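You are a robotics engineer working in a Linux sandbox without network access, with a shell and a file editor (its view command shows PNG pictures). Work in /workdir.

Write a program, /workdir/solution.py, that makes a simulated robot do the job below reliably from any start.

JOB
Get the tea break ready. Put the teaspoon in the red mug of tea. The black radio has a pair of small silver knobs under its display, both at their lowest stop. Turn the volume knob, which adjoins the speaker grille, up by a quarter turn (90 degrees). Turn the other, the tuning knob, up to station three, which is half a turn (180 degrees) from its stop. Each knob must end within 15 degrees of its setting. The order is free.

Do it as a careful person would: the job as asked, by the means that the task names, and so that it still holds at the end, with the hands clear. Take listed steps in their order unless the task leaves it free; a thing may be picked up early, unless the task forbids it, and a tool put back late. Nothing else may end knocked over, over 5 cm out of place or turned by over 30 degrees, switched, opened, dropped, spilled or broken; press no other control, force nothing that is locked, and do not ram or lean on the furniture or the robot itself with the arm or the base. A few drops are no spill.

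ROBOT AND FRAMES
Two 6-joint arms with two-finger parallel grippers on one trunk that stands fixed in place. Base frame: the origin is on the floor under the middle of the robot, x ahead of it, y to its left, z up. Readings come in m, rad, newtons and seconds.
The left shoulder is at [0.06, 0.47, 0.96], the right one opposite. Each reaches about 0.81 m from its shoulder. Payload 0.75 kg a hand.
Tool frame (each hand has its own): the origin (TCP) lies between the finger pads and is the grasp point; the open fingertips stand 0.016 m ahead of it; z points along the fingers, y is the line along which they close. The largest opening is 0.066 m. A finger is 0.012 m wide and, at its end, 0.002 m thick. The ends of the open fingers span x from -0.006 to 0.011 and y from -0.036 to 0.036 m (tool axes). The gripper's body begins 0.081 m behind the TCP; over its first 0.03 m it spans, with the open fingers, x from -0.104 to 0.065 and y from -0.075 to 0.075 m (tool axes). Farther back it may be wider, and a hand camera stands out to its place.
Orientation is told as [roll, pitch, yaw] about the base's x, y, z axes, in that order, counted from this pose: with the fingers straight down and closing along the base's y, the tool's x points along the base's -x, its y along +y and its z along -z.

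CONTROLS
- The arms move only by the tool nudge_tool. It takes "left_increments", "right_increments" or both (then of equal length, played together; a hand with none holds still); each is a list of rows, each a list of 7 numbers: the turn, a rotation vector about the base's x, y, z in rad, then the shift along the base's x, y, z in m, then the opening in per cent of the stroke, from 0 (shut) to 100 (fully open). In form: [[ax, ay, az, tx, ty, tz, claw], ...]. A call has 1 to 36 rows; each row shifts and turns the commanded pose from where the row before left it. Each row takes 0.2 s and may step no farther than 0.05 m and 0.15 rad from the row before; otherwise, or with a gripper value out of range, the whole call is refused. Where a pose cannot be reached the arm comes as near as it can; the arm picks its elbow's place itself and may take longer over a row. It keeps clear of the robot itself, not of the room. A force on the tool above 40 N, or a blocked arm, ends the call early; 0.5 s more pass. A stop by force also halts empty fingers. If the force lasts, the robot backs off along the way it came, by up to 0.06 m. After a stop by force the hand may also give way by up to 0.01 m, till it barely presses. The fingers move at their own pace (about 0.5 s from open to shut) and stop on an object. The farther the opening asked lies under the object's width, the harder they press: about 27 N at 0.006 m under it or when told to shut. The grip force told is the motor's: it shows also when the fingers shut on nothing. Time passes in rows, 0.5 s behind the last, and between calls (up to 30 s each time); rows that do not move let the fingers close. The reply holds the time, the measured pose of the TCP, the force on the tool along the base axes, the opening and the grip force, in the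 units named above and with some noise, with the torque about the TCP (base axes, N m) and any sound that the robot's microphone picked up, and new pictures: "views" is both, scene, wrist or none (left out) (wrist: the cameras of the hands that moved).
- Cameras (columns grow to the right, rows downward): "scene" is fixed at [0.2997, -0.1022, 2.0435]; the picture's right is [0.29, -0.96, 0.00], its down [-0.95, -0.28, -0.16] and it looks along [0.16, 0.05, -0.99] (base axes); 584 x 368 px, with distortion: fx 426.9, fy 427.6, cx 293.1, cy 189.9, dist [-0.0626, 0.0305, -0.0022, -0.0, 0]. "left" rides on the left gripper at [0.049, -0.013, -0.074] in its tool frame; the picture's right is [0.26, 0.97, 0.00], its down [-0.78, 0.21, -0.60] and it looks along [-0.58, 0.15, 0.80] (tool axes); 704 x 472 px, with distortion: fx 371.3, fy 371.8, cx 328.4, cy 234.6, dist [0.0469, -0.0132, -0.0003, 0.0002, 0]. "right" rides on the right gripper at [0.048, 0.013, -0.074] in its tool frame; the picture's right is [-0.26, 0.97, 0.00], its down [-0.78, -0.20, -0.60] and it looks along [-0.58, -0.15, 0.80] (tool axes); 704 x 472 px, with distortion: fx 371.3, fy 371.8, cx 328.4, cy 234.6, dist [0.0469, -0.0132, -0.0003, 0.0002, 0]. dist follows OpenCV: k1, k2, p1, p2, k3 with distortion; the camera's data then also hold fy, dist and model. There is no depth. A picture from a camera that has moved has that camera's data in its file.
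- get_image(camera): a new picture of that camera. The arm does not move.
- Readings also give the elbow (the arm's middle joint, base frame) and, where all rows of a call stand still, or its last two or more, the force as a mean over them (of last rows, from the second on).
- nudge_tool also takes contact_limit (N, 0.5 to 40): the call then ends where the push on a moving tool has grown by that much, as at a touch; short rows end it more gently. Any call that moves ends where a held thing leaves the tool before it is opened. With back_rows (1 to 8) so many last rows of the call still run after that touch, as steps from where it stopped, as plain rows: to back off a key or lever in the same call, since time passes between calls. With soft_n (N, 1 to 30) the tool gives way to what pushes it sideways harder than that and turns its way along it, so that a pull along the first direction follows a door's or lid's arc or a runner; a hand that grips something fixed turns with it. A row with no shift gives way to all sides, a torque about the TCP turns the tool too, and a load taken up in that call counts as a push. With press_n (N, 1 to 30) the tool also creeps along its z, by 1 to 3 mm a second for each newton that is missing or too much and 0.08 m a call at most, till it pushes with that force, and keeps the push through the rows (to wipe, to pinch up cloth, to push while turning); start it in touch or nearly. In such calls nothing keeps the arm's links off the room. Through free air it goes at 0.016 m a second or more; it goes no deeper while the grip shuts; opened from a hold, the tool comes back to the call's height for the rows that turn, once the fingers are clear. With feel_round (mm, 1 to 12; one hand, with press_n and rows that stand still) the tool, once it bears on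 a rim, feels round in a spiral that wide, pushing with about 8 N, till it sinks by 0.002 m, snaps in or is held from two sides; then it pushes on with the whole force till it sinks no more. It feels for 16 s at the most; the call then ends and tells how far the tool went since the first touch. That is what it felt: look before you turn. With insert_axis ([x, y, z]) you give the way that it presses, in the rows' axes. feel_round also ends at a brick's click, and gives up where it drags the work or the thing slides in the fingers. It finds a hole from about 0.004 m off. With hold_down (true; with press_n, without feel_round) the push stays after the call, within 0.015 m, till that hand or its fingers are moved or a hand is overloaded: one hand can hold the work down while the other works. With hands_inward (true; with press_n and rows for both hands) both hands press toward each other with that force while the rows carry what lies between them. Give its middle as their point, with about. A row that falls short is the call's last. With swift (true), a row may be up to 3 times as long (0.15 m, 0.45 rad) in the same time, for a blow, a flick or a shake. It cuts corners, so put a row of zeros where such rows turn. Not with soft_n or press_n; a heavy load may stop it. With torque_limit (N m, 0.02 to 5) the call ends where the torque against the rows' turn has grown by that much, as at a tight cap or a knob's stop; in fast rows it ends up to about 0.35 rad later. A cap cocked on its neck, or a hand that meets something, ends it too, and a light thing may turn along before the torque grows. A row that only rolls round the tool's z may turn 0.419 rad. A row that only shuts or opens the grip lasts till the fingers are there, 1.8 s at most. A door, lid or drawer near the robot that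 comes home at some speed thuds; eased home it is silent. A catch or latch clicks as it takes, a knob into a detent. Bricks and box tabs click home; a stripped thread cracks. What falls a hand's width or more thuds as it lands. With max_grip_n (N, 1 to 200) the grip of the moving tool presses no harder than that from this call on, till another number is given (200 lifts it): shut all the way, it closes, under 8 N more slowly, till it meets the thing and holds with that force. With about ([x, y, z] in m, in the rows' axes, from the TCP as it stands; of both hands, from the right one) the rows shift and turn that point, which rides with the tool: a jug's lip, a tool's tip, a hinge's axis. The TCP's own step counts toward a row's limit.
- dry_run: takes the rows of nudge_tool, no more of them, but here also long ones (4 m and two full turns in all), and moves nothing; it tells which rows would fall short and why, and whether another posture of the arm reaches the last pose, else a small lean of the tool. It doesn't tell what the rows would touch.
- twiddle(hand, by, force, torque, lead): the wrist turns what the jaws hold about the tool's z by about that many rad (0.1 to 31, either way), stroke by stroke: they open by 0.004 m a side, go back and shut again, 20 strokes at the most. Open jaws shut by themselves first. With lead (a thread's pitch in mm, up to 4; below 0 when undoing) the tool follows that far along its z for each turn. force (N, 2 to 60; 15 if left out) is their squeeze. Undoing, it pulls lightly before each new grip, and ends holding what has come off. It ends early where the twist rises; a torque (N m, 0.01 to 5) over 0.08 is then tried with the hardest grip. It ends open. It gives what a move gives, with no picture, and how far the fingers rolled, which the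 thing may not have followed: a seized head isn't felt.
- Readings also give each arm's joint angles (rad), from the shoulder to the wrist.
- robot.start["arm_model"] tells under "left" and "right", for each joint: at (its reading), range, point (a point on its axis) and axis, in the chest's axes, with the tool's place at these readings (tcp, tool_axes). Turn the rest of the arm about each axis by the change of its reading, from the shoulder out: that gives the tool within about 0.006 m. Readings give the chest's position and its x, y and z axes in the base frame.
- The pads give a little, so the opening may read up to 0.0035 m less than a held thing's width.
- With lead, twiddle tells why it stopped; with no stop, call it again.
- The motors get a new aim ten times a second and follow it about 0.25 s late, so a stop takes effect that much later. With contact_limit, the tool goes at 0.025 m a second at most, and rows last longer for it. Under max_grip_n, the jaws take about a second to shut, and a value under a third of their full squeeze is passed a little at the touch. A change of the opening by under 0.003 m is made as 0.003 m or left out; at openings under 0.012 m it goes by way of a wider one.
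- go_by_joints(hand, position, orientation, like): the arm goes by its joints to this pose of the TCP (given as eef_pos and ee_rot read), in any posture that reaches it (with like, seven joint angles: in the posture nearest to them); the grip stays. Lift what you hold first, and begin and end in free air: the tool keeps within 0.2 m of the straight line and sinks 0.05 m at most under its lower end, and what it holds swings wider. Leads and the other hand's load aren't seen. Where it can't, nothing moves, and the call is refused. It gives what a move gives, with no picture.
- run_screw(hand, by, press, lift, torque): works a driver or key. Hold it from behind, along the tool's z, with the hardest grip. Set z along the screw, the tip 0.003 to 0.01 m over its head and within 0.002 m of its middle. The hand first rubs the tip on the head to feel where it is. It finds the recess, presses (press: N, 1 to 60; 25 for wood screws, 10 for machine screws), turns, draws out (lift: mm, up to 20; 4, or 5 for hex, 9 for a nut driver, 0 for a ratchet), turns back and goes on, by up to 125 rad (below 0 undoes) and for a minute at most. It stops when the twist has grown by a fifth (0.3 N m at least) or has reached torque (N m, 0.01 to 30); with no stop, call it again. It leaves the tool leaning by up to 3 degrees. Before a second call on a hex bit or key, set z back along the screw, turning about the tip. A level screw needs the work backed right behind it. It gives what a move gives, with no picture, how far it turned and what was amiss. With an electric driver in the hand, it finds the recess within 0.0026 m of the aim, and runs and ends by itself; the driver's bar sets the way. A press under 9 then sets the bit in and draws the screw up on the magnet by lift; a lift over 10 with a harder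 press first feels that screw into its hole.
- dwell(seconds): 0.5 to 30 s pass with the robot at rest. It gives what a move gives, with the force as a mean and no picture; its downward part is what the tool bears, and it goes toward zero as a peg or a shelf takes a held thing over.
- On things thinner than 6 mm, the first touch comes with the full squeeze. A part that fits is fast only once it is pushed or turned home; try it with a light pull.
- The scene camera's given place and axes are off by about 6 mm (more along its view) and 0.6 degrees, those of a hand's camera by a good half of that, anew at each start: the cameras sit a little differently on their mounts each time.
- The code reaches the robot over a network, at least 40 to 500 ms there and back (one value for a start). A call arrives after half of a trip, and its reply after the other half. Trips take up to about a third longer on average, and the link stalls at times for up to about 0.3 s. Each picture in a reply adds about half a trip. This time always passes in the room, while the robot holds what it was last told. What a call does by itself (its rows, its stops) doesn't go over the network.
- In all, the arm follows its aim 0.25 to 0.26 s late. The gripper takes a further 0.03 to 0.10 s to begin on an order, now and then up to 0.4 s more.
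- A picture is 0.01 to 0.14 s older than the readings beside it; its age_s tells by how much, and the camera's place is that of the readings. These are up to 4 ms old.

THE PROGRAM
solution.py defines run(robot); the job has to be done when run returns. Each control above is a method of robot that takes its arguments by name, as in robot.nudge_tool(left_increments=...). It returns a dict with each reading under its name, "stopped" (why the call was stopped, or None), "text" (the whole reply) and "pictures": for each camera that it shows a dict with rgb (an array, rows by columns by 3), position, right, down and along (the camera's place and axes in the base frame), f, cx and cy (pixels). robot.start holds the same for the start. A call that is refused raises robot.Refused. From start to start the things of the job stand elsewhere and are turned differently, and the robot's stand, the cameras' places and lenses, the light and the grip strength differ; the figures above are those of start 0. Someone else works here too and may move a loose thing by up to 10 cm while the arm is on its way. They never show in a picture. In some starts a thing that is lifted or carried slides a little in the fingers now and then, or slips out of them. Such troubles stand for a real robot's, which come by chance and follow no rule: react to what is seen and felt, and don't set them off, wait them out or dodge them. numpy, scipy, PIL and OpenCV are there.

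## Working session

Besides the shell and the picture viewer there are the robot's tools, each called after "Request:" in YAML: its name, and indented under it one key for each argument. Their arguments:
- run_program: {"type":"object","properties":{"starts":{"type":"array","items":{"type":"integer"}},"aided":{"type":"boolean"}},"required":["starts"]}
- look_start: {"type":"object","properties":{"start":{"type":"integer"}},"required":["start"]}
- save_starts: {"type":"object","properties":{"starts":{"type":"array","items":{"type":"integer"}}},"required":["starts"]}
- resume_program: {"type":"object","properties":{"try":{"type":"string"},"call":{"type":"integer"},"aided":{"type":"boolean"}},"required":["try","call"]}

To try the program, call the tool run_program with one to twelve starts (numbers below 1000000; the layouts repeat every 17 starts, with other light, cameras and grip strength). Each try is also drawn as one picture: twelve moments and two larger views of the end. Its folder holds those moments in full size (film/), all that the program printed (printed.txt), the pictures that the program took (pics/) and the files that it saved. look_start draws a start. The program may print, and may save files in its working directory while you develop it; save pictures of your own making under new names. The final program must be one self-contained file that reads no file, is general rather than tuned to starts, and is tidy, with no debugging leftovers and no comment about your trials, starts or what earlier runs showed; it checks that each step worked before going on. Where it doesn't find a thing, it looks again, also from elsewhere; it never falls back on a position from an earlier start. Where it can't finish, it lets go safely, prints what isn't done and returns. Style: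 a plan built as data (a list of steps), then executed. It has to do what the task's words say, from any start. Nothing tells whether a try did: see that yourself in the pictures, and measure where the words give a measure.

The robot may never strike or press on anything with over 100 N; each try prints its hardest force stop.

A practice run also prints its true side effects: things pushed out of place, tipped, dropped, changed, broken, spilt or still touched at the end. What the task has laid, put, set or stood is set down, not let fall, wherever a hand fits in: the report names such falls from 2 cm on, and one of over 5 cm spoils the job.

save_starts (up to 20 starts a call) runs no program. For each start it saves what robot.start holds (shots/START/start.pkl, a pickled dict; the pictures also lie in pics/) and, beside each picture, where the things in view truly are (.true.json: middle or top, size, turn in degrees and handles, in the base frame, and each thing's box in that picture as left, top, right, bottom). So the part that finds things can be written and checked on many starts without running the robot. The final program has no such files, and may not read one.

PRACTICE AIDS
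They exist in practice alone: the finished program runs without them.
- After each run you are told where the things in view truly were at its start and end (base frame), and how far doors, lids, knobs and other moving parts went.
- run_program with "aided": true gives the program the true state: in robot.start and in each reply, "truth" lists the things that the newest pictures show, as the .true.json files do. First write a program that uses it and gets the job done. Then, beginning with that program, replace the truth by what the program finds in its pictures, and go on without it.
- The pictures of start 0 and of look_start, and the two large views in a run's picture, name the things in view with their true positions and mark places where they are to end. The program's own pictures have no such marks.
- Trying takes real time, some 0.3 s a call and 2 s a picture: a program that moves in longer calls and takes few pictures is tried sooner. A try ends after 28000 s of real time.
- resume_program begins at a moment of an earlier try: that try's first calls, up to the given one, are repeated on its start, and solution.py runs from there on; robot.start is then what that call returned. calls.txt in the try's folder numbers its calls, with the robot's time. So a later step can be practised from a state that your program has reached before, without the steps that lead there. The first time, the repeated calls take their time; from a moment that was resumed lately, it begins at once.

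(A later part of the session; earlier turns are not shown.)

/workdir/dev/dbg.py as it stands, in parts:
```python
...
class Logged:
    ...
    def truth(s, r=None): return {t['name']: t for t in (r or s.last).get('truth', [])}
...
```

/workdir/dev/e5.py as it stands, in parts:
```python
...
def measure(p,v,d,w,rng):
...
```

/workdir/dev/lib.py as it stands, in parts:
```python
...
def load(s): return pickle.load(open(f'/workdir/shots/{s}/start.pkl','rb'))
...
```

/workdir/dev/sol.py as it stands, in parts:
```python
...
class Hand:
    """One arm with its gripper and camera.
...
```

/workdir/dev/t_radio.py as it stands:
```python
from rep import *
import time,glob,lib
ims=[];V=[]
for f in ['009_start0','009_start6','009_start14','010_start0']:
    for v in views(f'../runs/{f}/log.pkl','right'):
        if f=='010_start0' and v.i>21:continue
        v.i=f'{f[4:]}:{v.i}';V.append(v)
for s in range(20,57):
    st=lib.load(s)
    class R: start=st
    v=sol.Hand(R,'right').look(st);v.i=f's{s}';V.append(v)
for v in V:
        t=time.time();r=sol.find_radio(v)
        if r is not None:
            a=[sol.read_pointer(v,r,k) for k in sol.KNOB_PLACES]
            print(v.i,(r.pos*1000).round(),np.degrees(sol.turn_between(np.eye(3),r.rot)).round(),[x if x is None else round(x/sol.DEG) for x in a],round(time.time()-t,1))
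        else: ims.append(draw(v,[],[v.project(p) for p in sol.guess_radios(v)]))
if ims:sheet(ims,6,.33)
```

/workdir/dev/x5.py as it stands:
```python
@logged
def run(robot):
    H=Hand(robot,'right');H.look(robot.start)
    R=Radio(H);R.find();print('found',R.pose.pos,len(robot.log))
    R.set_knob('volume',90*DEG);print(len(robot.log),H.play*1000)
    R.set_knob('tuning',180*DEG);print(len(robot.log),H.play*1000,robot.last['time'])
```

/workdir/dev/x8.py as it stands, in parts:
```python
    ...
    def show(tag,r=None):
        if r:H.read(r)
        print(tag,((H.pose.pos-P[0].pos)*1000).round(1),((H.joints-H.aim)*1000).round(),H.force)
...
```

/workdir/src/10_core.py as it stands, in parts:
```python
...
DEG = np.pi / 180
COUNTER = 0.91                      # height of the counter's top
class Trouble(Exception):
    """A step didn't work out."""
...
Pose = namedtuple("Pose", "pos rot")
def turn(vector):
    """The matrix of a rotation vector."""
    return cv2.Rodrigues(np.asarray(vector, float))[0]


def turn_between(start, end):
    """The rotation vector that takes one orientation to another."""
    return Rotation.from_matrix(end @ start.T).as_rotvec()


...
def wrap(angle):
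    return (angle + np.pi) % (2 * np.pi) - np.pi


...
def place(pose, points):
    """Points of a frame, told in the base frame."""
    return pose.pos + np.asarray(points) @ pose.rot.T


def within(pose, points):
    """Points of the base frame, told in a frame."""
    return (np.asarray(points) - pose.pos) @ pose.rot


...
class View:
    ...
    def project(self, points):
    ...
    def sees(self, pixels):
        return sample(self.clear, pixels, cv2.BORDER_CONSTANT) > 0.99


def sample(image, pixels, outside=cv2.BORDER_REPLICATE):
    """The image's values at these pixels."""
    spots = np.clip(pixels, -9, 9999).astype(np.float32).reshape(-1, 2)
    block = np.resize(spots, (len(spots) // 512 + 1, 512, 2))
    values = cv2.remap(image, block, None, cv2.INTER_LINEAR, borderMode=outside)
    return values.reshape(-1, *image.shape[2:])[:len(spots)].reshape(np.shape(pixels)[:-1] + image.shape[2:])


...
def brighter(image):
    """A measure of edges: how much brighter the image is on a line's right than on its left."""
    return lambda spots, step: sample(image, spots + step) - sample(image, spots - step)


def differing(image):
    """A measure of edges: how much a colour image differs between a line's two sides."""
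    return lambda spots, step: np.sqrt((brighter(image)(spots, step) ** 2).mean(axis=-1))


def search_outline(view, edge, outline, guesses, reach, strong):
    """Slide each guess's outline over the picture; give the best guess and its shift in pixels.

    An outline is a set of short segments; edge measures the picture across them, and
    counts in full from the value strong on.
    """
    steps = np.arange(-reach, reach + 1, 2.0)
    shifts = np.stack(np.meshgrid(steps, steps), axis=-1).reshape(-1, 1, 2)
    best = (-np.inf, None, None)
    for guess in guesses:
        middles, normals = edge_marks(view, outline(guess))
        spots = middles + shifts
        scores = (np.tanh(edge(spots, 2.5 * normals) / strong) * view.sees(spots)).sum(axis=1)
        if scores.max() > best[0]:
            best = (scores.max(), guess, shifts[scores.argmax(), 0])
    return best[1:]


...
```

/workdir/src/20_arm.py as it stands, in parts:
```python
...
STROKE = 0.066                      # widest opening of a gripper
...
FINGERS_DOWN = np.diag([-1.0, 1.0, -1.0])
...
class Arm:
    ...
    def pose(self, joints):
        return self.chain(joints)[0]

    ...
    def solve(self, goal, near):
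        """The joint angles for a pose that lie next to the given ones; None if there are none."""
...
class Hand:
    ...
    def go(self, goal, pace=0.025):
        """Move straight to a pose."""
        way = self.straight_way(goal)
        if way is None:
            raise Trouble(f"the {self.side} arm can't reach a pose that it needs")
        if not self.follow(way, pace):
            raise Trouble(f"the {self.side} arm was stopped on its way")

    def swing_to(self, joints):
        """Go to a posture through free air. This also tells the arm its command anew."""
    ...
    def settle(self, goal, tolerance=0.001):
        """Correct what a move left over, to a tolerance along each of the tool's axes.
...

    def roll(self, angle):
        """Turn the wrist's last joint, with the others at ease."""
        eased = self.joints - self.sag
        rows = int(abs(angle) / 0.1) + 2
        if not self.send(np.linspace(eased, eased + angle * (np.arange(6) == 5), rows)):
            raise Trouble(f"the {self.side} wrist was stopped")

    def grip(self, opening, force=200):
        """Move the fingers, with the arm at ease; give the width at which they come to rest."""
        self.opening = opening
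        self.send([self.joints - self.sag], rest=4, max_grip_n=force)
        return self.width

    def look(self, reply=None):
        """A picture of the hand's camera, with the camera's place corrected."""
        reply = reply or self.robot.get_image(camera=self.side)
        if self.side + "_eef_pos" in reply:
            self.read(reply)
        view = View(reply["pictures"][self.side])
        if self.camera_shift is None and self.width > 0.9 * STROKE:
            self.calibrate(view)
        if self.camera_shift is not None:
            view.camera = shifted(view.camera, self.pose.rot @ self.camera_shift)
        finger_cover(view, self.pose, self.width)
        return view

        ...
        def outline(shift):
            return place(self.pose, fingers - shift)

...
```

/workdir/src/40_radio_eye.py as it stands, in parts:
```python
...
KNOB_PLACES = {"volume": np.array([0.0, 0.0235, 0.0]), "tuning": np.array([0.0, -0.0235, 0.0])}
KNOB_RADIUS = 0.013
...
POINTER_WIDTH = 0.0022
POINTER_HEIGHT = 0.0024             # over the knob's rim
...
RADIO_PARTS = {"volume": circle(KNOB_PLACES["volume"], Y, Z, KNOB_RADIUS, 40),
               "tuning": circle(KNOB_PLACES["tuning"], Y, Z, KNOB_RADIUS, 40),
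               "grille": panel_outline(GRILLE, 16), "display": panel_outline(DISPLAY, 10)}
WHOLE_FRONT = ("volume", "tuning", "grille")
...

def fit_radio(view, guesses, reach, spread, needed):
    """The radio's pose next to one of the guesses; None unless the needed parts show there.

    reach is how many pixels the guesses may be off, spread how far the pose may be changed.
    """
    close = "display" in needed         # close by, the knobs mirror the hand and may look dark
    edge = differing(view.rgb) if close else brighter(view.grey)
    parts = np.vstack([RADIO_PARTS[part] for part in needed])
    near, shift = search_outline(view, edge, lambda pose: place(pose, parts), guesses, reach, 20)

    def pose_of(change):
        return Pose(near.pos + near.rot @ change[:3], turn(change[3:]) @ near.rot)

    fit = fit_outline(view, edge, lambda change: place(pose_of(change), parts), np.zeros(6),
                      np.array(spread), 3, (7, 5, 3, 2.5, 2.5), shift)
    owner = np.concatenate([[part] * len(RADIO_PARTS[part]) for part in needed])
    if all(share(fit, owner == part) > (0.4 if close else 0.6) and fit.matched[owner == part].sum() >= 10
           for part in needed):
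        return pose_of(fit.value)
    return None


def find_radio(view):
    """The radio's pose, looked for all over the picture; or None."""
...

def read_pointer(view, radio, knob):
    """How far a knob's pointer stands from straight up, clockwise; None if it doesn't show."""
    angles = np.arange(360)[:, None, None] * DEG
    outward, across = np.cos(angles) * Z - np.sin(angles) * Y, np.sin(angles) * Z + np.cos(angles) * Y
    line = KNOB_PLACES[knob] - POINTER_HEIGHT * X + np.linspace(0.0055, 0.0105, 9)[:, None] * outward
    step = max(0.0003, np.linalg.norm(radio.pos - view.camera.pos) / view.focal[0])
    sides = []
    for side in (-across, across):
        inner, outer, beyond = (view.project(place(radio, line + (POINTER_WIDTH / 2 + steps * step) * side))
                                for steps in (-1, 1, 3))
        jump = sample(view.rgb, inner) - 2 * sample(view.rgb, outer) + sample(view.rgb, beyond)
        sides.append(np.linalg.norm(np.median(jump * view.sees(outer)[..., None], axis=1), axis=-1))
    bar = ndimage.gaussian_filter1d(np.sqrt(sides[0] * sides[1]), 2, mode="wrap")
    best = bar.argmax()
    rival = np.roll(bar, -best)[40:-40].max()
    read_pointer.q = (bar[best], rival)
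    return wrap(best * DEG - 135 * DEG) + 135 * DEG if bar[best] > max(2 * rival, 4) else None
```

View /workdir/v/a.png

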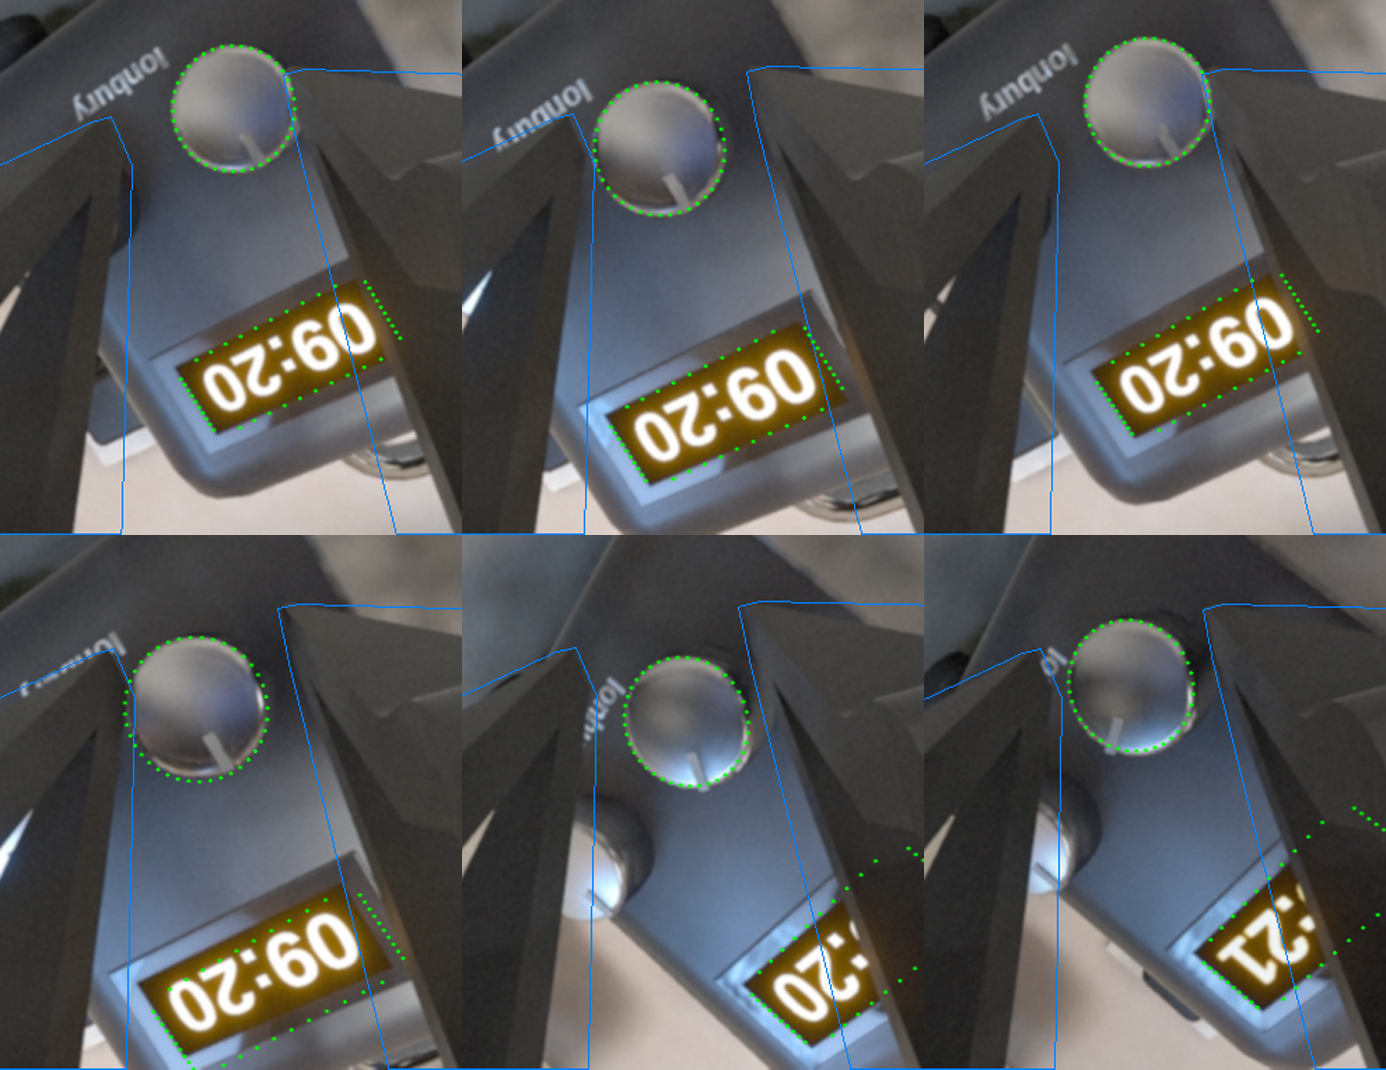

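```bash
cd /workdir/src; python3 - <<'E'
s=open('10_core.py').read()
s=s.replace('''def search_outline(''','''def by_parts(measures, lengths):
    """A measure of edges that has another measure for each part of an outline."""
    cuts = np.cumsum(lengths)[:-1]
    return lambda spots, step: np.concatenate([
        measure(*part) for measure, *part in zip(measures, np.split(spots, cuts), np.split(step, cuts))])


def search_outline(''')
s=s.replace("axis=-1).reshape(-1, 1, 2)\n    best","axis=-1).reshape(-1, 2)\n    best")
s=s.replace('''        spots = middles + shifts
        scores = (np.tanh(edge(spots, 2.5 * normals) / strong) * view.sees(spots)).sum(axis=1)''','''        spots = middles[:, None] + shifts
        scores = (np.tanh(edge(spots, 2 * normals[:, None]) / strong) * view.sees(spots)).sum(axis=0)''')
s=s.replace("shifts[scores.argmax(), 0]","shifts[scores.argmax()]")
open('10_core.py','w').write(s)

s=open('40_radio_eye.py').read()
a=s.index('    close = "display" in needed');b=s.index("    parts = np.vstack")
s=s[:a]+'''    red, _, blue = np.moveaxis(view.rgb, 2, 0)
    knob_edge = differing(view.rgb) if is_close(view, guesses[0]) else brighter(view.grey)
    edges = {"volume": knob_edge, "tuning": knob_edge, "grille": brighter(view.grey),
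             "display": brighter(100 * (red - blue) / (red + blue + 20))}
    edge = by_parts([edges[part] for part in needed], [len(RADIO_PARTS[part]) for part in needed])
'''+s[b:]
s=s.replace("(0.4 if close else 0.6)","(0.4 if is_close(view, near) else 0.6)")
s=s.replace('''def fit_radio(''','''def is_close(view, radio):
    """Whether the hand is so close that the knobs mirror it, and may look as dark as the panel."""
    return np.linalg.norm(radio.pos - view.camera.pos) < 0.115


def fit_radio(''')
a=s.index("def read_pointer(")
s=s[:a]+'''def read_pointer(view, radio, knob):
    """How far a knob's pointer stands from straight up, clockwise; None if it doesn't show."""
    angles = np.arange(360)[:, None, None] * DEG
    outward, across = np.cos(angles) * Z - np.sin(angles) * Y, np.sin(angles) * Z + np.cos(angles) * Y
    line = KNOB_PLACES[knob] - POINTER_HEIGHT * X + np.linspace(0.0055, 0.0105, 9)[:, None] * outward

    def colours(offset):
        return sample(view.rgb, view.project(place(radio, line + offset * across)))

    def sharp_edge(side):
        inner, outer, beyond = (colours(side * (POINTER_WIDTH / 2 + step)) for step in (-3e-4, 3e-4, 9e-4))
        return np.linalg.norm(np.median(inner - 2 * outer + beyond, axis=1), axis=-1)

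    if is_close(view, radio):           # in the hand's shade only the pointer's two edges show
        bar = np.sqrt(sharp_edge(-1) * sharp_edge(1))
    else:
        bar = np.median((colours(0) - np.maximum(colours(-0.002), colours(0.002))).mean(axis=-1), axis=1)
    bar = ndimage.gaussian_filter1d(bar * view.sees(view.project(place(radio, line[:, 4]))), 2, mode="wrap")
    best = bar.argmax()
    rival = np.roll(bar, -best)[40:-40].max()
    read_pointer.q = (bar[best], rival)
    return wrap((best - 135) * DEG) + 135 * DEG if bar[best] > max(2.5 * rival, 4) else None
'''
open('40_radio_eye.py','w').write(s)
E
cat > 50_radio.py <<'E'


# ---------------------------------------------------------------- working the radio

KNOB_TILT = 28 * DEG                # the hand comes from above, to clear the counter and what is on it
KNOB_IN_HAND = np.array([0.0025, 0.0, 0.0085])      # the middle of a held knob's rim, in the tool frame
KNOB_TOLERANCE = np.array([0.002, 0.0015, 0.0012])  # of that place
KNOB_OPENING = 0.037
KNOB_SQUEEZE = 12                   # newtons
KNOB_STROKE = 38 * DEG              # the most that one roll of the wrist turns a knob
KNOB_POSTURE = np.array([0.4, 0.6, 1.1, -0.7, 0.6, 0.8])


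def facing(tilt, swing=0.0, yaw=0.0):
    """The tool pointing along x and tilted down, its camera underneath; swung round x, then round z."""
    return turn(Z * yaw) @ turn(X * swing) @ turn(Y * (tilt - np.pi / 2)) @ FINGERS_DOWN


class Radio:
    """Finds the radio and sets its knobs, with one hand."""

    def __init__(self, hand):
        self.hand = hand
        self.pose = None
        self.angles = {}

    def at(self, point, rot):
        """A tool pose told in the radio's frame."""
        return Pose(place(self.pose, point), self.pose.rot @ rot)

    def hold(self, knob, swing, back=0.0):
        """The tool's pose for holding a knob, or so far back from there."""
        rot = facing(KNOB_TILT, swing)
        return self.at(KNOB_PLACES[knob] - rot @ (KNOB_IN_HAND + back * Z), rot)

    def best_swing(self, knob):
        """The side from which the arm comes at a knob with both elbow and wrist well bent."""
        def ease(swing):
            joints = self.hand.arm.solve(self.hold(knob, swing), KNOB_POSTURE)
            return -1 if joints is None else min(joints[2] - 0.35, joints[4], 0.42) - 0.05 * abs(swing - 0.1)
        return max(np.arange(-10, 21, 5) * DEG, key=ease)

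    def find(self):
        """Look over the back of the counter till the radio shows, and read its knobs."""
        hand = self.hand
        for yaw, tilt in ((22, 52), (5, 52), (38, 52), (22, 65), (-12, 45), (55, 50), (-30, 50)):
            spot = Pose(np.array([0.44, -0.29, COUNTER + 0.26]), facing(tilt * DEG, 0, yaw * DEG))
            hand.swing_to(hand.arm.solve(spot, KNOB_POSTURE))
            hand.open()
            self.pose = find_radio(hand.look())
            if self.pose is not None and self.read():
                return
        raise Trouble("the radio wasn't found")

    def read(self):
        """Measure the radio's pose and both knobs' angles, from where its whole front is in view."""
        for side, height, yaw in ((-0.02, 0.085, 18), (-0.03, 0.1, 10), (0.0, 0.095, 22)):
            self.hand.opening = STROKE
            self.hand.go(self.at([-0.125, side, height], facing(42 * DEG, 5 * DEG, yaw * DEG)))
            view = self.hand.look()
            seen = fit_radio(view, [self.pose], 60, [0.03] * 3 + [0.1] * 3, WHOLE_FRONT) or find_radio(view)
            if seen:
                self.pose = seen
                self.angles = {knob: read_pointer(view, seen, knob) for knob in KNOB_PLACES}
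                print('read', {k: a and round(a / DEG) for k, a in self.angles.items()}, [t.get('now') for n, t in self.hand.robot.truth().items() if 'radio' in n and 'knob' in n], len(self.hand.robot.log))
                if None not in self.angles.values():
                    return True
        return False

    def track(self, knobs, reach):
        """Correct the radio's pose from close by. Give the picture, or None if it didn't serve."""
        view = self.hand.look()
        seen = fit_radio(view, [self.pose], reach, [reach * 1e-4, 0.01, 0.01, 0.02, 0.001, 0.001], [*knobs, "display"])
        k = knobs[0]
        print('   track', k[0], seen and (within(self.pose, seen.pos) * 1000).round(1), 'in hand', seen and (within(self.hand.pose, place(seen, KNOB_PLACES[k])) * 1000).round(1), end=' ')
        a = seen and read_pointer(view, seen, k)
        T = self.hand.robot.truth().get('site radio %s knob' % k)
        print('angle', a and round(a / DEG), T and (T['now'], T['centre']))
        self.pose = seen or self.pose
        return seen and view

    def reach_for(self, knob, swing):
        """Bring the open fingers round a knob."""
        hand = self.hand
        for side, height in ((0.003, 0.022), (0.008, 0.032), (-0.004, 0.027)):
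            hand.go(self.at([-0.03, side, height], facing(32 * DEG, swing)), 0.015)
            if self.track(list(KNOB_PLACES), 60):
                break
        else:
            raise Trouble("the knobs couldn't be made out from close by")
        hand.opening = KNOB_OPENING
        for back in (0.019, 0.016, 0.016, 0.016):
            hand.go(self.hold(knob, swing, back), 0.012)
            self.track([knob], 36)
            if (np.abs(within(self.hold(knob, swing), hand.pose.pos)[:2]) < 0.003).all():
                break
        hand.go(self.hold(knob, swing, 0.003), 0.006)

    def stroke(self, knob, swing, angle):
        """Turn a knob by about this angle, with one roll of the wrist. Tell whether the fingers held it."""
        hand = self.hand
        roll = angle / np.cos(KNOB_TILT)
        hold = self.hold(knob, swing)
        hand.settle(Pose(hold.pos, hold.rot @ turn(Z * hand.rolled_from(hold))), KNOB_TOLERANCE)
        hand.roll(-roll / 2 - hand.rolled_from(hold))
        held = abs(hand.grip(0, KNOB_SQUEEZE) - 2 * KNOB_RADIUS) < 0.005
        print('   grip', round(hand.width * 1000, 1), 'by', round(angle / DEG), 'off', (within(hold, hand.pose.pos) * 1000).round(1), len(hand.robot.log), end=' ')
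        if held:
            hand.roll(roll)
        print('rolled', round(hand.width * 1000, 1), (within(hold, hand.pose.pos) * 1000).round(1))
        hand.grip(KNOB_OPENING)
        hand.roll(-hand.rolled_from(hold))
        return held

    def turn_knob(self, knob, setting):
        """Go to a knob, turn it stroke by stroke as near to its setting as shows from there, and come away."""
        hand, swing, angle = self.hand, self.best_swing(knob), self.angles[knob]
        above = ([-0.04, 0.0, 0.075], facing(36 * DEG, swing))
        hand.go(self.at(*above))
        self.reach_for(knob, swing)
        self.track([knob], 24)
        for _ in range(9):
            missing = setting - angle
            if abs(missing) < 4 * DEG:
                break
            step = missing / np.ceil(abs(missing) / KNOB_STROKE)
            held = self.stroke(knob, swing, step)
            view = self.track([knob], 24)
            seen = view and read_pointer(view, self.pose, knob)
            if seen is not None and abs(seen - angle - step / 2) < abs(step) / 2 + 25 * DEG:
                angle = seen
            elif held:
                angle += step
            else:
                break
        hand.go(self.hold(knob, swing, 0.022), 0.008)
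        hand.go(self.at(*above))

    def set_knob(self, knob, setting):
        """Turn a knob till a look from farther off shows it at its setting."""
        for _ in range(4):
            if abs(setting - self.angles[knob]) < 7 * DEG:
                return
            self.turn_knob(knob, setting)
            if not self.read():
                self.find()
        if abs(setting - self.angles[knob]) > 12 * DEG:
            raise Trouble(f"the {knob} knob stands at {self.angles[knob] / DEG:.0f} degrees")
E
python3 - <<'E'
s=open('/workdir/src/20_arm.py').read()
s=s.replace('''    def roll(self''','''    def rolled_from(self, pose):
        """How far the tool is turned round its own axis, from that pose."""
        return turn_between(pose.rot, self.pose.rot) @ self.pose.rot[:, 2]

    def roll(self''')
s=s.replace('''    def look(self''','''    def open(self):
        if self.width < STROKE - 0.002:
            self.grip(STROKE)

    def look(self''')
open('/workdir/src/20_arm.py','w').write(s)
E
cd ../dev; sed -i 's/,H.play\*1000//' x5.py; python3 build.py dbg.py x5.py; python3 e15.py;  python3 t_radio.py | cut -d']' -f3 | cut -c2- | tr '\n' ' '
```

```text
11 [-0.5  3.2  0.7] [-0.7  0.   0. ]
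13 [ 0.4 -1.6  1. ] [0.3 0.  0. ]
25 [-1.8  4.9  0.6] [-0.2  0.   0. ]
31 [ 1.8 -2.8  1.2] [0.3 0.  0. ]
40 [ 1.9 -1.2  0.5] [-1.3  0.   0. ]
49 [ 3.  -0.1  0.7] [-0.4  0.   0. ]
[3, -1 [3, 1 [2, 1 [2, 1 [2, 2 [1, 2 [1, 1 [3, 1 [2, 0 [1, 1 [2, 1 [2, 1 [2, 2 [1, 1 [2, 2 [2, 0 [1, 1 [2, 0 [2, 1 [1, 2 [1, 2 [1, 1 [3, -1 [3, 0 [1, 0 [3, 1 [4, 1 [2, 0 [2, 1 [1, 1 [2, 1 [2, 0 [0, 1 [1, 0 [2, 1 [5, 2 [2, 2 [2, 0 [1, 2 [2, 0 [3, 1 [1, 1 [1, 0 [1, 2 [2, 0 [1, 1 [1, 0 [1, 2 [0, 0 [1, -1 [2, 1 [1, 0 [3, 3 [1, 1 [1, 1 [3, 0 [2, 1 
```

Request:
run_program:
  starts: [0]
  aided: true

```text
start 0: the program ran to its end; ended at 166 s after 121 calls; force stops 0; side effects: none; picture: runs/015_start0/film.png
truly, at the start (base frame, m): teaspoon middle [0.545, 0.14, 0.917], turned 120.0 degrees; red mug middle [0.368, 0.077, 0.958], turned 111.0 degrees; site radio volume knob middle [0.771, -0.202, 0.966], turned to 0.0 degrees (shut 0.0, open 270.0); site radio tuning knob middle [0.771, -0.249, 0.966], turned to 0.0 degrees (shut 0.0, open 270.0); blue mug middle [0.438, 0.586, 0.958], turned -130.0 degrees; lid middle [0.51, -0.15, 0.998], turned -90.0 degrees; yellow mug middle [0.456, 0.303, 0.958], turned -70.0 degrees; biscuit tin middle [0.51, -0.15, 0.952], turned -90.0 degrees; milk mug middle [0.59, 0.581, 0.965], turned -90.0 degrees; bread slice middle [0.41, -0.39, 0.917]; kettle switch middle [0.633, 0.513, 0.948], turned to 0.0 degrees (shut 0.0, open 14.0); kettle lid middle [0.731, 0.565, 1.125], turned to -0.0 degrees (shut 0.0, open 82.0)
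truly, at the end (base frame, m): teaspoon middle [0.545, 0.14, 0.917], turned 120.0 degrees; red mug middle [0.368, 0.077, 0.958], turned 111.0 degrees; site radio volume knob middle [0.772, -0.203, 0.966], turned to 90.1 degrees (shut 0.0, open 270.0); site radio tuning knob middle [0.773, -0.25, 0.966], turned to 180.5 degrees (shut 0.0, open 270.0); lid middle [0.51, -0.15, 0.998], turned -90.0 degrees; biscuit tin middle [0.51, -0.15, 0.952], turned -90.0 degrees; site radio middle [0.823, -0.15, 1.006], turned -89.0 degrees; toaster lever middle [0.691, -0.5, 1.036], slid to -0.0 (shut 0.0, open 0.076); site radio cord middle [0.874, -0.349, 0.95]; toaster middle [0.722, -0.5, 1.005], turned -90.0 degrees; bread slice middle [0.41, -0.39, 0.917]; blue mug middle [0.438, 0.586, 0.958], turned -130.0 degrees; site radio plug middle [0.918, -0.37, 1.06], turned -90.0 degrees; toaster browning dial middle [0.582, -0.53, 0.948], turned to 100.0 degrees (shut 0.0, open 250.0); yellow mug middle [0.456, 0.303, 0.958], turned -70.0 degrees; fan heater heat dial middle [0.79, 0.105, 1.144], turned to 0.0 degrees (shut 0.0, open 120.0)
truly, parts that move: site radio volume knob turns from 0 (shut) to 270 (open) degrees: 0 at the start, 0 to 90.6 on the way, 90.1 at the end; site radio tuning knob turns from 0 (shut) to 270 (open) degrees: 0 at the start, 0 to 180.5 on the way, 180.5 at the end; kettle switch turns from 0 (shut) to 14 (open) degrees: 0 at the start, 0 to 0 on the way, 0 at the end; kettle lid turns from 0 (shut) to 82 (open) degrees: -0 at the start, -0 to -0 on the way, -0 at the end; toaster browning dial turns from 0 (shut) to 250 (open) degrees: 100 at the start, 100 to 100 on the way, 100 at the end; toaster lever slides from 0 (shut) to 76 (open) mm: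 -0 at the start, -0 to -0 on the way, -0 at the end; toaster cancel button slides from 0 (shut) to 2 (open) mm: -0 at the start, -0 to -0 on the way, -0 at the end; fan heater heat dial turns from 0 (shut) to 120 (open) degrees: 0 at the start, 0 to 0 on the way, 0 at the end
ck v [ 0.2  0.2 -0.4] in hand [14.5 -5.3 10.7] angle 4 (0.0, [0.771, -0.201, 0.966])
   grip 27.8 by 29 off [-2.1  0.4 -0.6] 29 rolled 28.3 [-3.3  0.8 -1.3]
   track v [ 0.4 -0.1  0.5] in hand [ 6.2 -0.5 10. ] angle 31 (26.8, [0.771, -0.201, 0.966])
   grip 26.2 by 30 off [ 4.1 -0.8  1.3] 37 rolled 25.3 [6.1 2.4 0.6]
   track v [-0.3 -0.   0.1] in hand [-6.8  0.6  6.6] angle 45 (48.0, [0.77, -0.202, 0.966])
   grip 26.4 by 22 off [ 3.4 -0.   1.3] 46 rolled 25.6 [5.8 2.3 1. ]
   track v [-0.3  0.1 -0.2] in hand [-4.3  0.5  6.2] angle 63 (64.3, [0.77, -0.202, 0.966])
   grip 27.4 by 27 off [-0.4 -0.5 -0. ] 55   [call 55] ['heard: click']
rolled 28.1 [-0.4  1.2 -0.9]
   track v [-0.8 -0.6 -0.2] in hand [ 8.1 -2.2  9.3] angle 96 (90.6, [0.77, -0.202, 0.966])
   grip 27.0 by -6 off [-0.3  0.9 -0.4] 63 rolled 26.9 [-0.1  0.7 -0.5]
   track v [ 0.5 -0.1  0.2] in hand [3.  0.2 9.3] angle 91 (90.5, [0.769, -0.202, 0.966])
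read {'volume': 90, 'tuning': 1} [90.5, 0.0] 71
71
   track v [-5.5  9.8 -3.2] in hand [12.5 26.8 37.9] angle 91 (90.5, [0.769, -0.202, 0.966])
   track t [-2.2  3.8 -2.4] in hand [ 0.6  2.  21.3] angle 1 (0.0, [0.769, -0.249, 0.966])
   track t [ 0.4 -1.1 -0.1] in hand [ 7.  -1.  16.3] angle 2 (0.0, [0.769, -0.249, 0.966])
   grip 27.8 by 36 off [-1.4 -0.3  0.3] 82 rolled 28.4 [-3.4  0.5 -0.3]
   track t [ 1.3 -0.1 -0.2] in hand [ 8.7 -1.4  9.9] angle 36 (35.0, [0.771, -0.249, 0.966])
   grip 27.8 by 36 off [ 0.  -0.6  0.2] 89 rolled 27.8 [-0.9  1.8 -0.7]
   track t [-0.1 -0.3  0. ] in hand [ 9.1 -3.2 10.3] angle 72 (71.5, [0.771, -0.249, 0.966])
   grip 27.4 by 36 off [ 0.8 -0.8  0.9] 97   [call 97] ['heard: click']
rolled 26.5 [4.6 2.1 0.3]
   track t [-0.4  0.4 -0.4] in hand [-7.  -0.2  6.1] angle 104 (103.6, [0.771, -0.25, 0.966])
   grip 27.5 by 38 off [-6.3  0.2 -1.2] 106 rolled 28.6 [-9.1 -2.1 -0.8]
   track t [ 2.8 -1.9  0.6] in hand [11.8 -3.3 12.5] angle 149 (147.8, [0.773, -0.25, 0.966])
   grip 26.2 by 31 off [ 4.2 -0.3  0.6] 114 rolled 24.1 [ 7.8  3.  -0.2]
  [call 115] ['heard: click']
   track t [-1.   0.5  0. ] in hand [-5.2 -3.3  7.4] angle 179 (180.5, [0.773, -0.25, 0.966])
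read {'volume': 90, 'tuning': 180} [90.1, 180.5] 122
Traceback (most recent call last):
  File "solution.py", line 766, in run
    try: fn(r)
         ~~^^^
  File "solution.py", line 786, in run
    R.set_knob('tuning',180*DEG);print(len(robot.log),robot.last['time'])
                                                      ~~~~~~~~~~^^^^^^^^
KeyError: 'time'
```

```bash
cd /workdir/dev; cat > lag.py <<'E'
import sol,pickle,sys,glob,numpy as np
from scipy.spatial.transform import Rotation
def series(f,side):
    L=pickle.load(open(f,'rb'))
    class R: start=L[0][2]
    h=sol.Hand(R,side);aim=h.aim.copy();P=h.arm.pose(aim);prev=h.joints;out=[]
    for i,(n,kw,r) in enumerate(L[1:],1):
        rows=kw.get(side+'_increments');a0=aim
        if n=='go_by_joints' and kw['hand']==side:
            aim=np.array(kw['like'])[h.arm.used];P=h.arm.pose(aim);rows=[]
        if rows is None:continue
        for row in rows:
            P=sol.Pose(P.pos+row[3:6],sol.turn(row[:3])@P.rot);a=h.arm.solve(P,aim);aim=aim if a is None else a
        h.read(r);out.append((i,len(rows),aim-a0,h.joints-prev,h.joints-aim,h.force,h.joints,h.width));prev=h.joints
    return out
if __name__=='__main__':
    fm=lambda v:' '.join('%4.0f'%x for x in v*1000)
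    f=glob.glob(f'../runs/{sys.argv[1]}*/log.pkl')[0]
    for i,n,da,mv,e,F,q,w in series(f,sys.argv[2]):
        if int(sys.argv[3])<=i<=int(sys.argv[4]):print(i,n,'dcmd',fm(da),'| moved',fm(mv),'| e',fm(e),'| F',F.round(0),round(w*1000))
E
python3 lag.py 015 right 1 64
```

```text
1 0 dcmd -575 -520  907  -57 -1058 -950 | moved -574 -486  899  -55 -1043 -950 | e    1   34   -8    3   14    1 | F [12.  7.  8.] 66
3 14 dcmd  -85  591 -320  -21 -490   37 | moved  -81  567 -302  -23 -496   34 | e    5   10   10    1    9   -3 | F [-18.  -6.  -4.] 66
5 9 dcmd   55  301 -401 -331   -7  606 | moved   46  296 -389 -324  -23  599 | e   -4    5   23    8   -7   -9 | F [-24. -14.  -4.] 66
6 7 dcmd    2   61  109 -253 -189  261 | moved    5   66   87 -253 -176  266 | e   -2    9    0    7    6   -4 | F [-1. -1.  4.] 66
8 5 dcmd   53   53  -33 -262  -13  270 | moved   53   47   -8 -266  -21  274 | e   -2    3   25    3   -2   -0 | F [-18. -12.   2.] 37
10 2 dcmd    5   28  -51   28   28  -44 | moved    2   26  -45   23   21  -34 | e   -5    0   31   -2   -9    9 | F [-21. -14.   1.] 37
12 4 dcmd   -9   67 -112   75   24  -87 | moved   -4   72 -125   80   28  -93 | e    0    5   18    3   -5    3 | F [-23. -14.   2.] 37
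14 3 dcmd   -7    0    9    8  -16   -8 | moved   -5    3    1   10   -2  -10 | e    2    8   10    6    8    1 | F [-22. -13.   2.] 37
15 3 dcmd   -1   -0  -14    5   -0   -6 | moved   -3   -0   -3    9   -8  -16 | e   -0    8   22    9    0   -9 | F [-16.  -9.   2.] 37
16 5 dcmd    1  -16    5    1   -2 -280 | moved    0    0   -6   -3   -1 -267 | e   -1   25   11    5    0    4 | F [-9. -6. -1.] 37
17 5 dcmd    0    0   -6   -3   -2    9 | moved   -2   -2   -8    8    3   -5 | e   -3   23    9   16    5  -10 | F [-19. -11.   0.] 28
18 8 dcmd   -2   -2   -8    8    3  581 | moved   -3    3  -11  -14    0  577 | e   -4   27    6   -7    2  -14 | F [-4. -3.  0.] 28
19 5 dcmd   -3    3  -11  -15    0   -9 | moved    6   -2    1   -1    1    9 | e    5   23   18    7    2    4 | F [-16.  -8.  -0.] 37
20 5 dcmd    6   -2    1   -1    1 -285 | moved    2    2   -2  -19   -2 -273 | e    1   26   15  -11   -0   16 | F [ 1.  2. -1.] 37
22 4 dcmd   -1    0   24   -0    8   11 | moved   -0    1   31    3    2    5 | e    1   27   21   -7   -6   10 | F [10.  6. -3.] 37
23 3 dcmd   -1   -0  -15    5    3   -5 | moved   -0   -1  -13    3    9   -2 | e    2   26   24  -10   -0   13 | F [-10.  -8.  -3.] 37
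24 3 dcmd   -1    0   11    7   -7   -6 | moved   -1    0   -2   25   -4  -23 | e    2   27   10    8    3   -3 | F [-10.  -6.  -1.] 37
25 3 dcmd   -1   -0    2    0    5   -8 | moved   -2   -0   -0   -1    1   -3 | e    1   26    8    7   -1    2 | F [-12.  -6.  -1.] 37
26 3 dcmd    3   -0    4    6   -5    0 | moved    0    1   -1   20    0  -18 | e   -2   27    3   22    5  -16 | F [-11.  -7.  -1.] 37
27 5 dcmd   -2    3   -5    8    3 -296 | moved   -0   -1    3   -8   -4 -285 | e   -1   23   11    6   -2   -5 | F [-1. -0. -1.] 37
28 5 dcmd   -0   -1    3   -8   -4    2 | moved    1    1   -6    2    9   -5 | e    0   25    2   16   11  -12 | F [-17. -11.   0.] 28
29 8 dcmd    1    1   -6    2    9  561 | moved    1   -2    1   -7    0  555 | e    0   22    9    7    2  -19 | F [-10.  -8.   0.] 28
30 5 dcmd    1   -2    1   -7    0  -12 | moved    0    0   -2    3    2   -1 | e   -1   25    6   17    4   -8 | F [-13.  -9.  -0.] 37
31 5 dcmd    0    0   -2    3    2 -261 | moved    0    1   -1   -6    1 -251 | e   -1   25    7    8    3    2 | F [4. 2. 0.] 37
33 3 dcmd   -3    0   14   -8  -15   15 | moved    0    1    7   -6  -13    6 | e    3   26   -1   10    5   -6 | F [11.  8.  2.] 37
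34 3 dcmd   -1   -0    2    2    0    2 | moved   -2    1    1    6   -1   -6 | e    1   26   -2   14    4  -14 | F [-4. -1.  1.] 37
35 6 dcmd    1    2   -5    0    1 -307 | moved   -0    1   10  -18   -6 -279 | e   -0   25   12   -5   -3   14 | F [14.  8.  0.] 37
36 5 dcmd   -0    1   10  -18   -6   24 | moved    1   -1    5    3   -1    0 | e    1   23    8   17    2   -9 | F [3. 2. 0.] 26
37 8 dcmd    1   -1    5    3   -1  583 | moved    5    2   -3    7    4  571 | e    5   26    0   20    7  -21 | F [-2.  0.  2.] 25
38 5 dcmd    5    1   -2    7    4  -12 | moved   -1    1    3   -4    3    6 | e   -1   25    6    9    6   -3 | F [-7. -5. -1.] 37
39 5 dcmd   -1    1    3   -4    3 -285 | moved    0   -1    6   -9   -0 -282 | e    0   24    9    4    2    0 | F [-15.  -9.  -0.] 37
41 3 dcmd   -2    0  -21   -3   15   -4 | moved   -0   -1  -16    6   14   -9 | e    2   22   14   13    2   -5 | F [-15.  -9.  -3.] 37
42 3 dcmd   -2   -0   -2    3  -10   -5 | moved   -0    1  -13   -4    3   -2 | e    4   23    3    6   14   -2 | F [-17. -10.   0.] 37
43 3 dcmd   -1    0   13    4   -3   -3 | moved   -1    1   12    1  -13    5 | e    4   24    2    3    4    5 | F [10.  7.  1.] 37
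44 5 dcmd    2   -1   -3   -5   -1 -224 | moved   -0   -0    5  -15   -4 -208 | e    2   24   10   -7    1   21 | F [13. 10.  2.] 37
45 5 dcmd   -0   -0    5  -15   -4   22 | moved    1   -1    5  -11   -4   10 | e    3   24   10   -3    1    9 | F [14. 10.  2.] 26
46 7 dcmd    1   -1    5  -11   -4  455 | moved    3    1   -0   10    1  428 | e    5   25    5   18    6  -18 | F [5. 4. 1.] 26
47 5 dcmd    3    1    0   10    1  -17 | moved   -2   -1    6  -22   -3   21 | e    0   24   11  -15    3   19 | F [7. 4. 0.] 37
48 5 dcmd   -2   -0    6  -22   -3 -198 | moved   -1   -0    5   -2   -5 -214 | e    1   24   10    6   -0    3 | F [13.  9.  0.] 37
50 3 dcmd    2    0  -23   20   22  -22 | moved    0   -2   -7   17    9  -23 | e   -1   22   25    2  -13    2 | F [-14.  -9.  -3.] 37
51 3 dcmd   -0   -0   -9   12    3  -11 | moved    0    2  -25   24   13  -25 | e   -1   24   10   14   -2  -12 | F [-16. -10.  -1.] 37
52 3 dcmd   -4    0    9   11    4  -10 | moved   -2   -1    6   15    6  -11 | e    1   23    7   18   -1  -13 | F [-9. -4. -2.] 37
53 5 dcmd    1   -2   -3    3   -0 -270 | moved   -0   -0   -1  -12   -2 -246 | e   -0   24    9    3   -2   11 | F [1. 1. 0.] 37
54 5 dcmd   -0   -0   -1  -12   -2   22 | moved    1    1    1   -6   -1    5 | e    1   25   11    9   -1   -6 | F [13. 10.  1.] 27
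55 8 dcmd    1    1    0   -6   -0  539 | moved    3   -0   -2   -1    5  521 | e    3   24    8   13    5  -24 | F [-17.  -9.   0.] 28
56 5 dcmd    3   -0   -2   -1    5  -12 | moved    0   -0   -8   -0    3    0 | e    0   24    2   14    3  -11 | F [-5. -3.  0.] 37
57 5 dcmd    0   -0   -8   -1    3 -265 | moved   -1   -1    1  -12   -4 -253 | e   -1   24   11    3   -4    1 | F [-2.  0. -1.] 37
59 3 dcmd   -3    0   13    8    5   -3 | moved   -2    1    4    7    5   -4 | e    1   25    2    2   -4   -0 | F [10.  7.  1.] 37
60 3 dcmd    4   -0   -0    9    4   -9 | moved    0    0   -0   22    9  -15 | e   -3   25    2   15    1   -6 | F [-6. -4. -1.] 37
61 3 dcmd   -2    1   -4    2    0   65 | moved    0    0   -0  -10    1   70 | e   -1   24    6    3    2   -1 | F [-3. -2.  1.] 37
62 5 dcmd    0    0   -0  -10    1    7 | moved    3    1   -2   -3   -2   -3 | e    2   25    5   10   -1  -10 | F [ 1.  0. -0.] 27
63 4 dcmd    3    1   -2   -3   -2 -121 | moved    1    0    0   -5    3 -101 | e   -0   24    7    8    4   10 | F [-4. -4.  0.] 27
64 5 dcmd    1    0    0   -5    3   17 | moved    1   -1    2  -14    0   10 | e   -1   24    8   -1    1    3 | F [3. 2. 1.] 37
```

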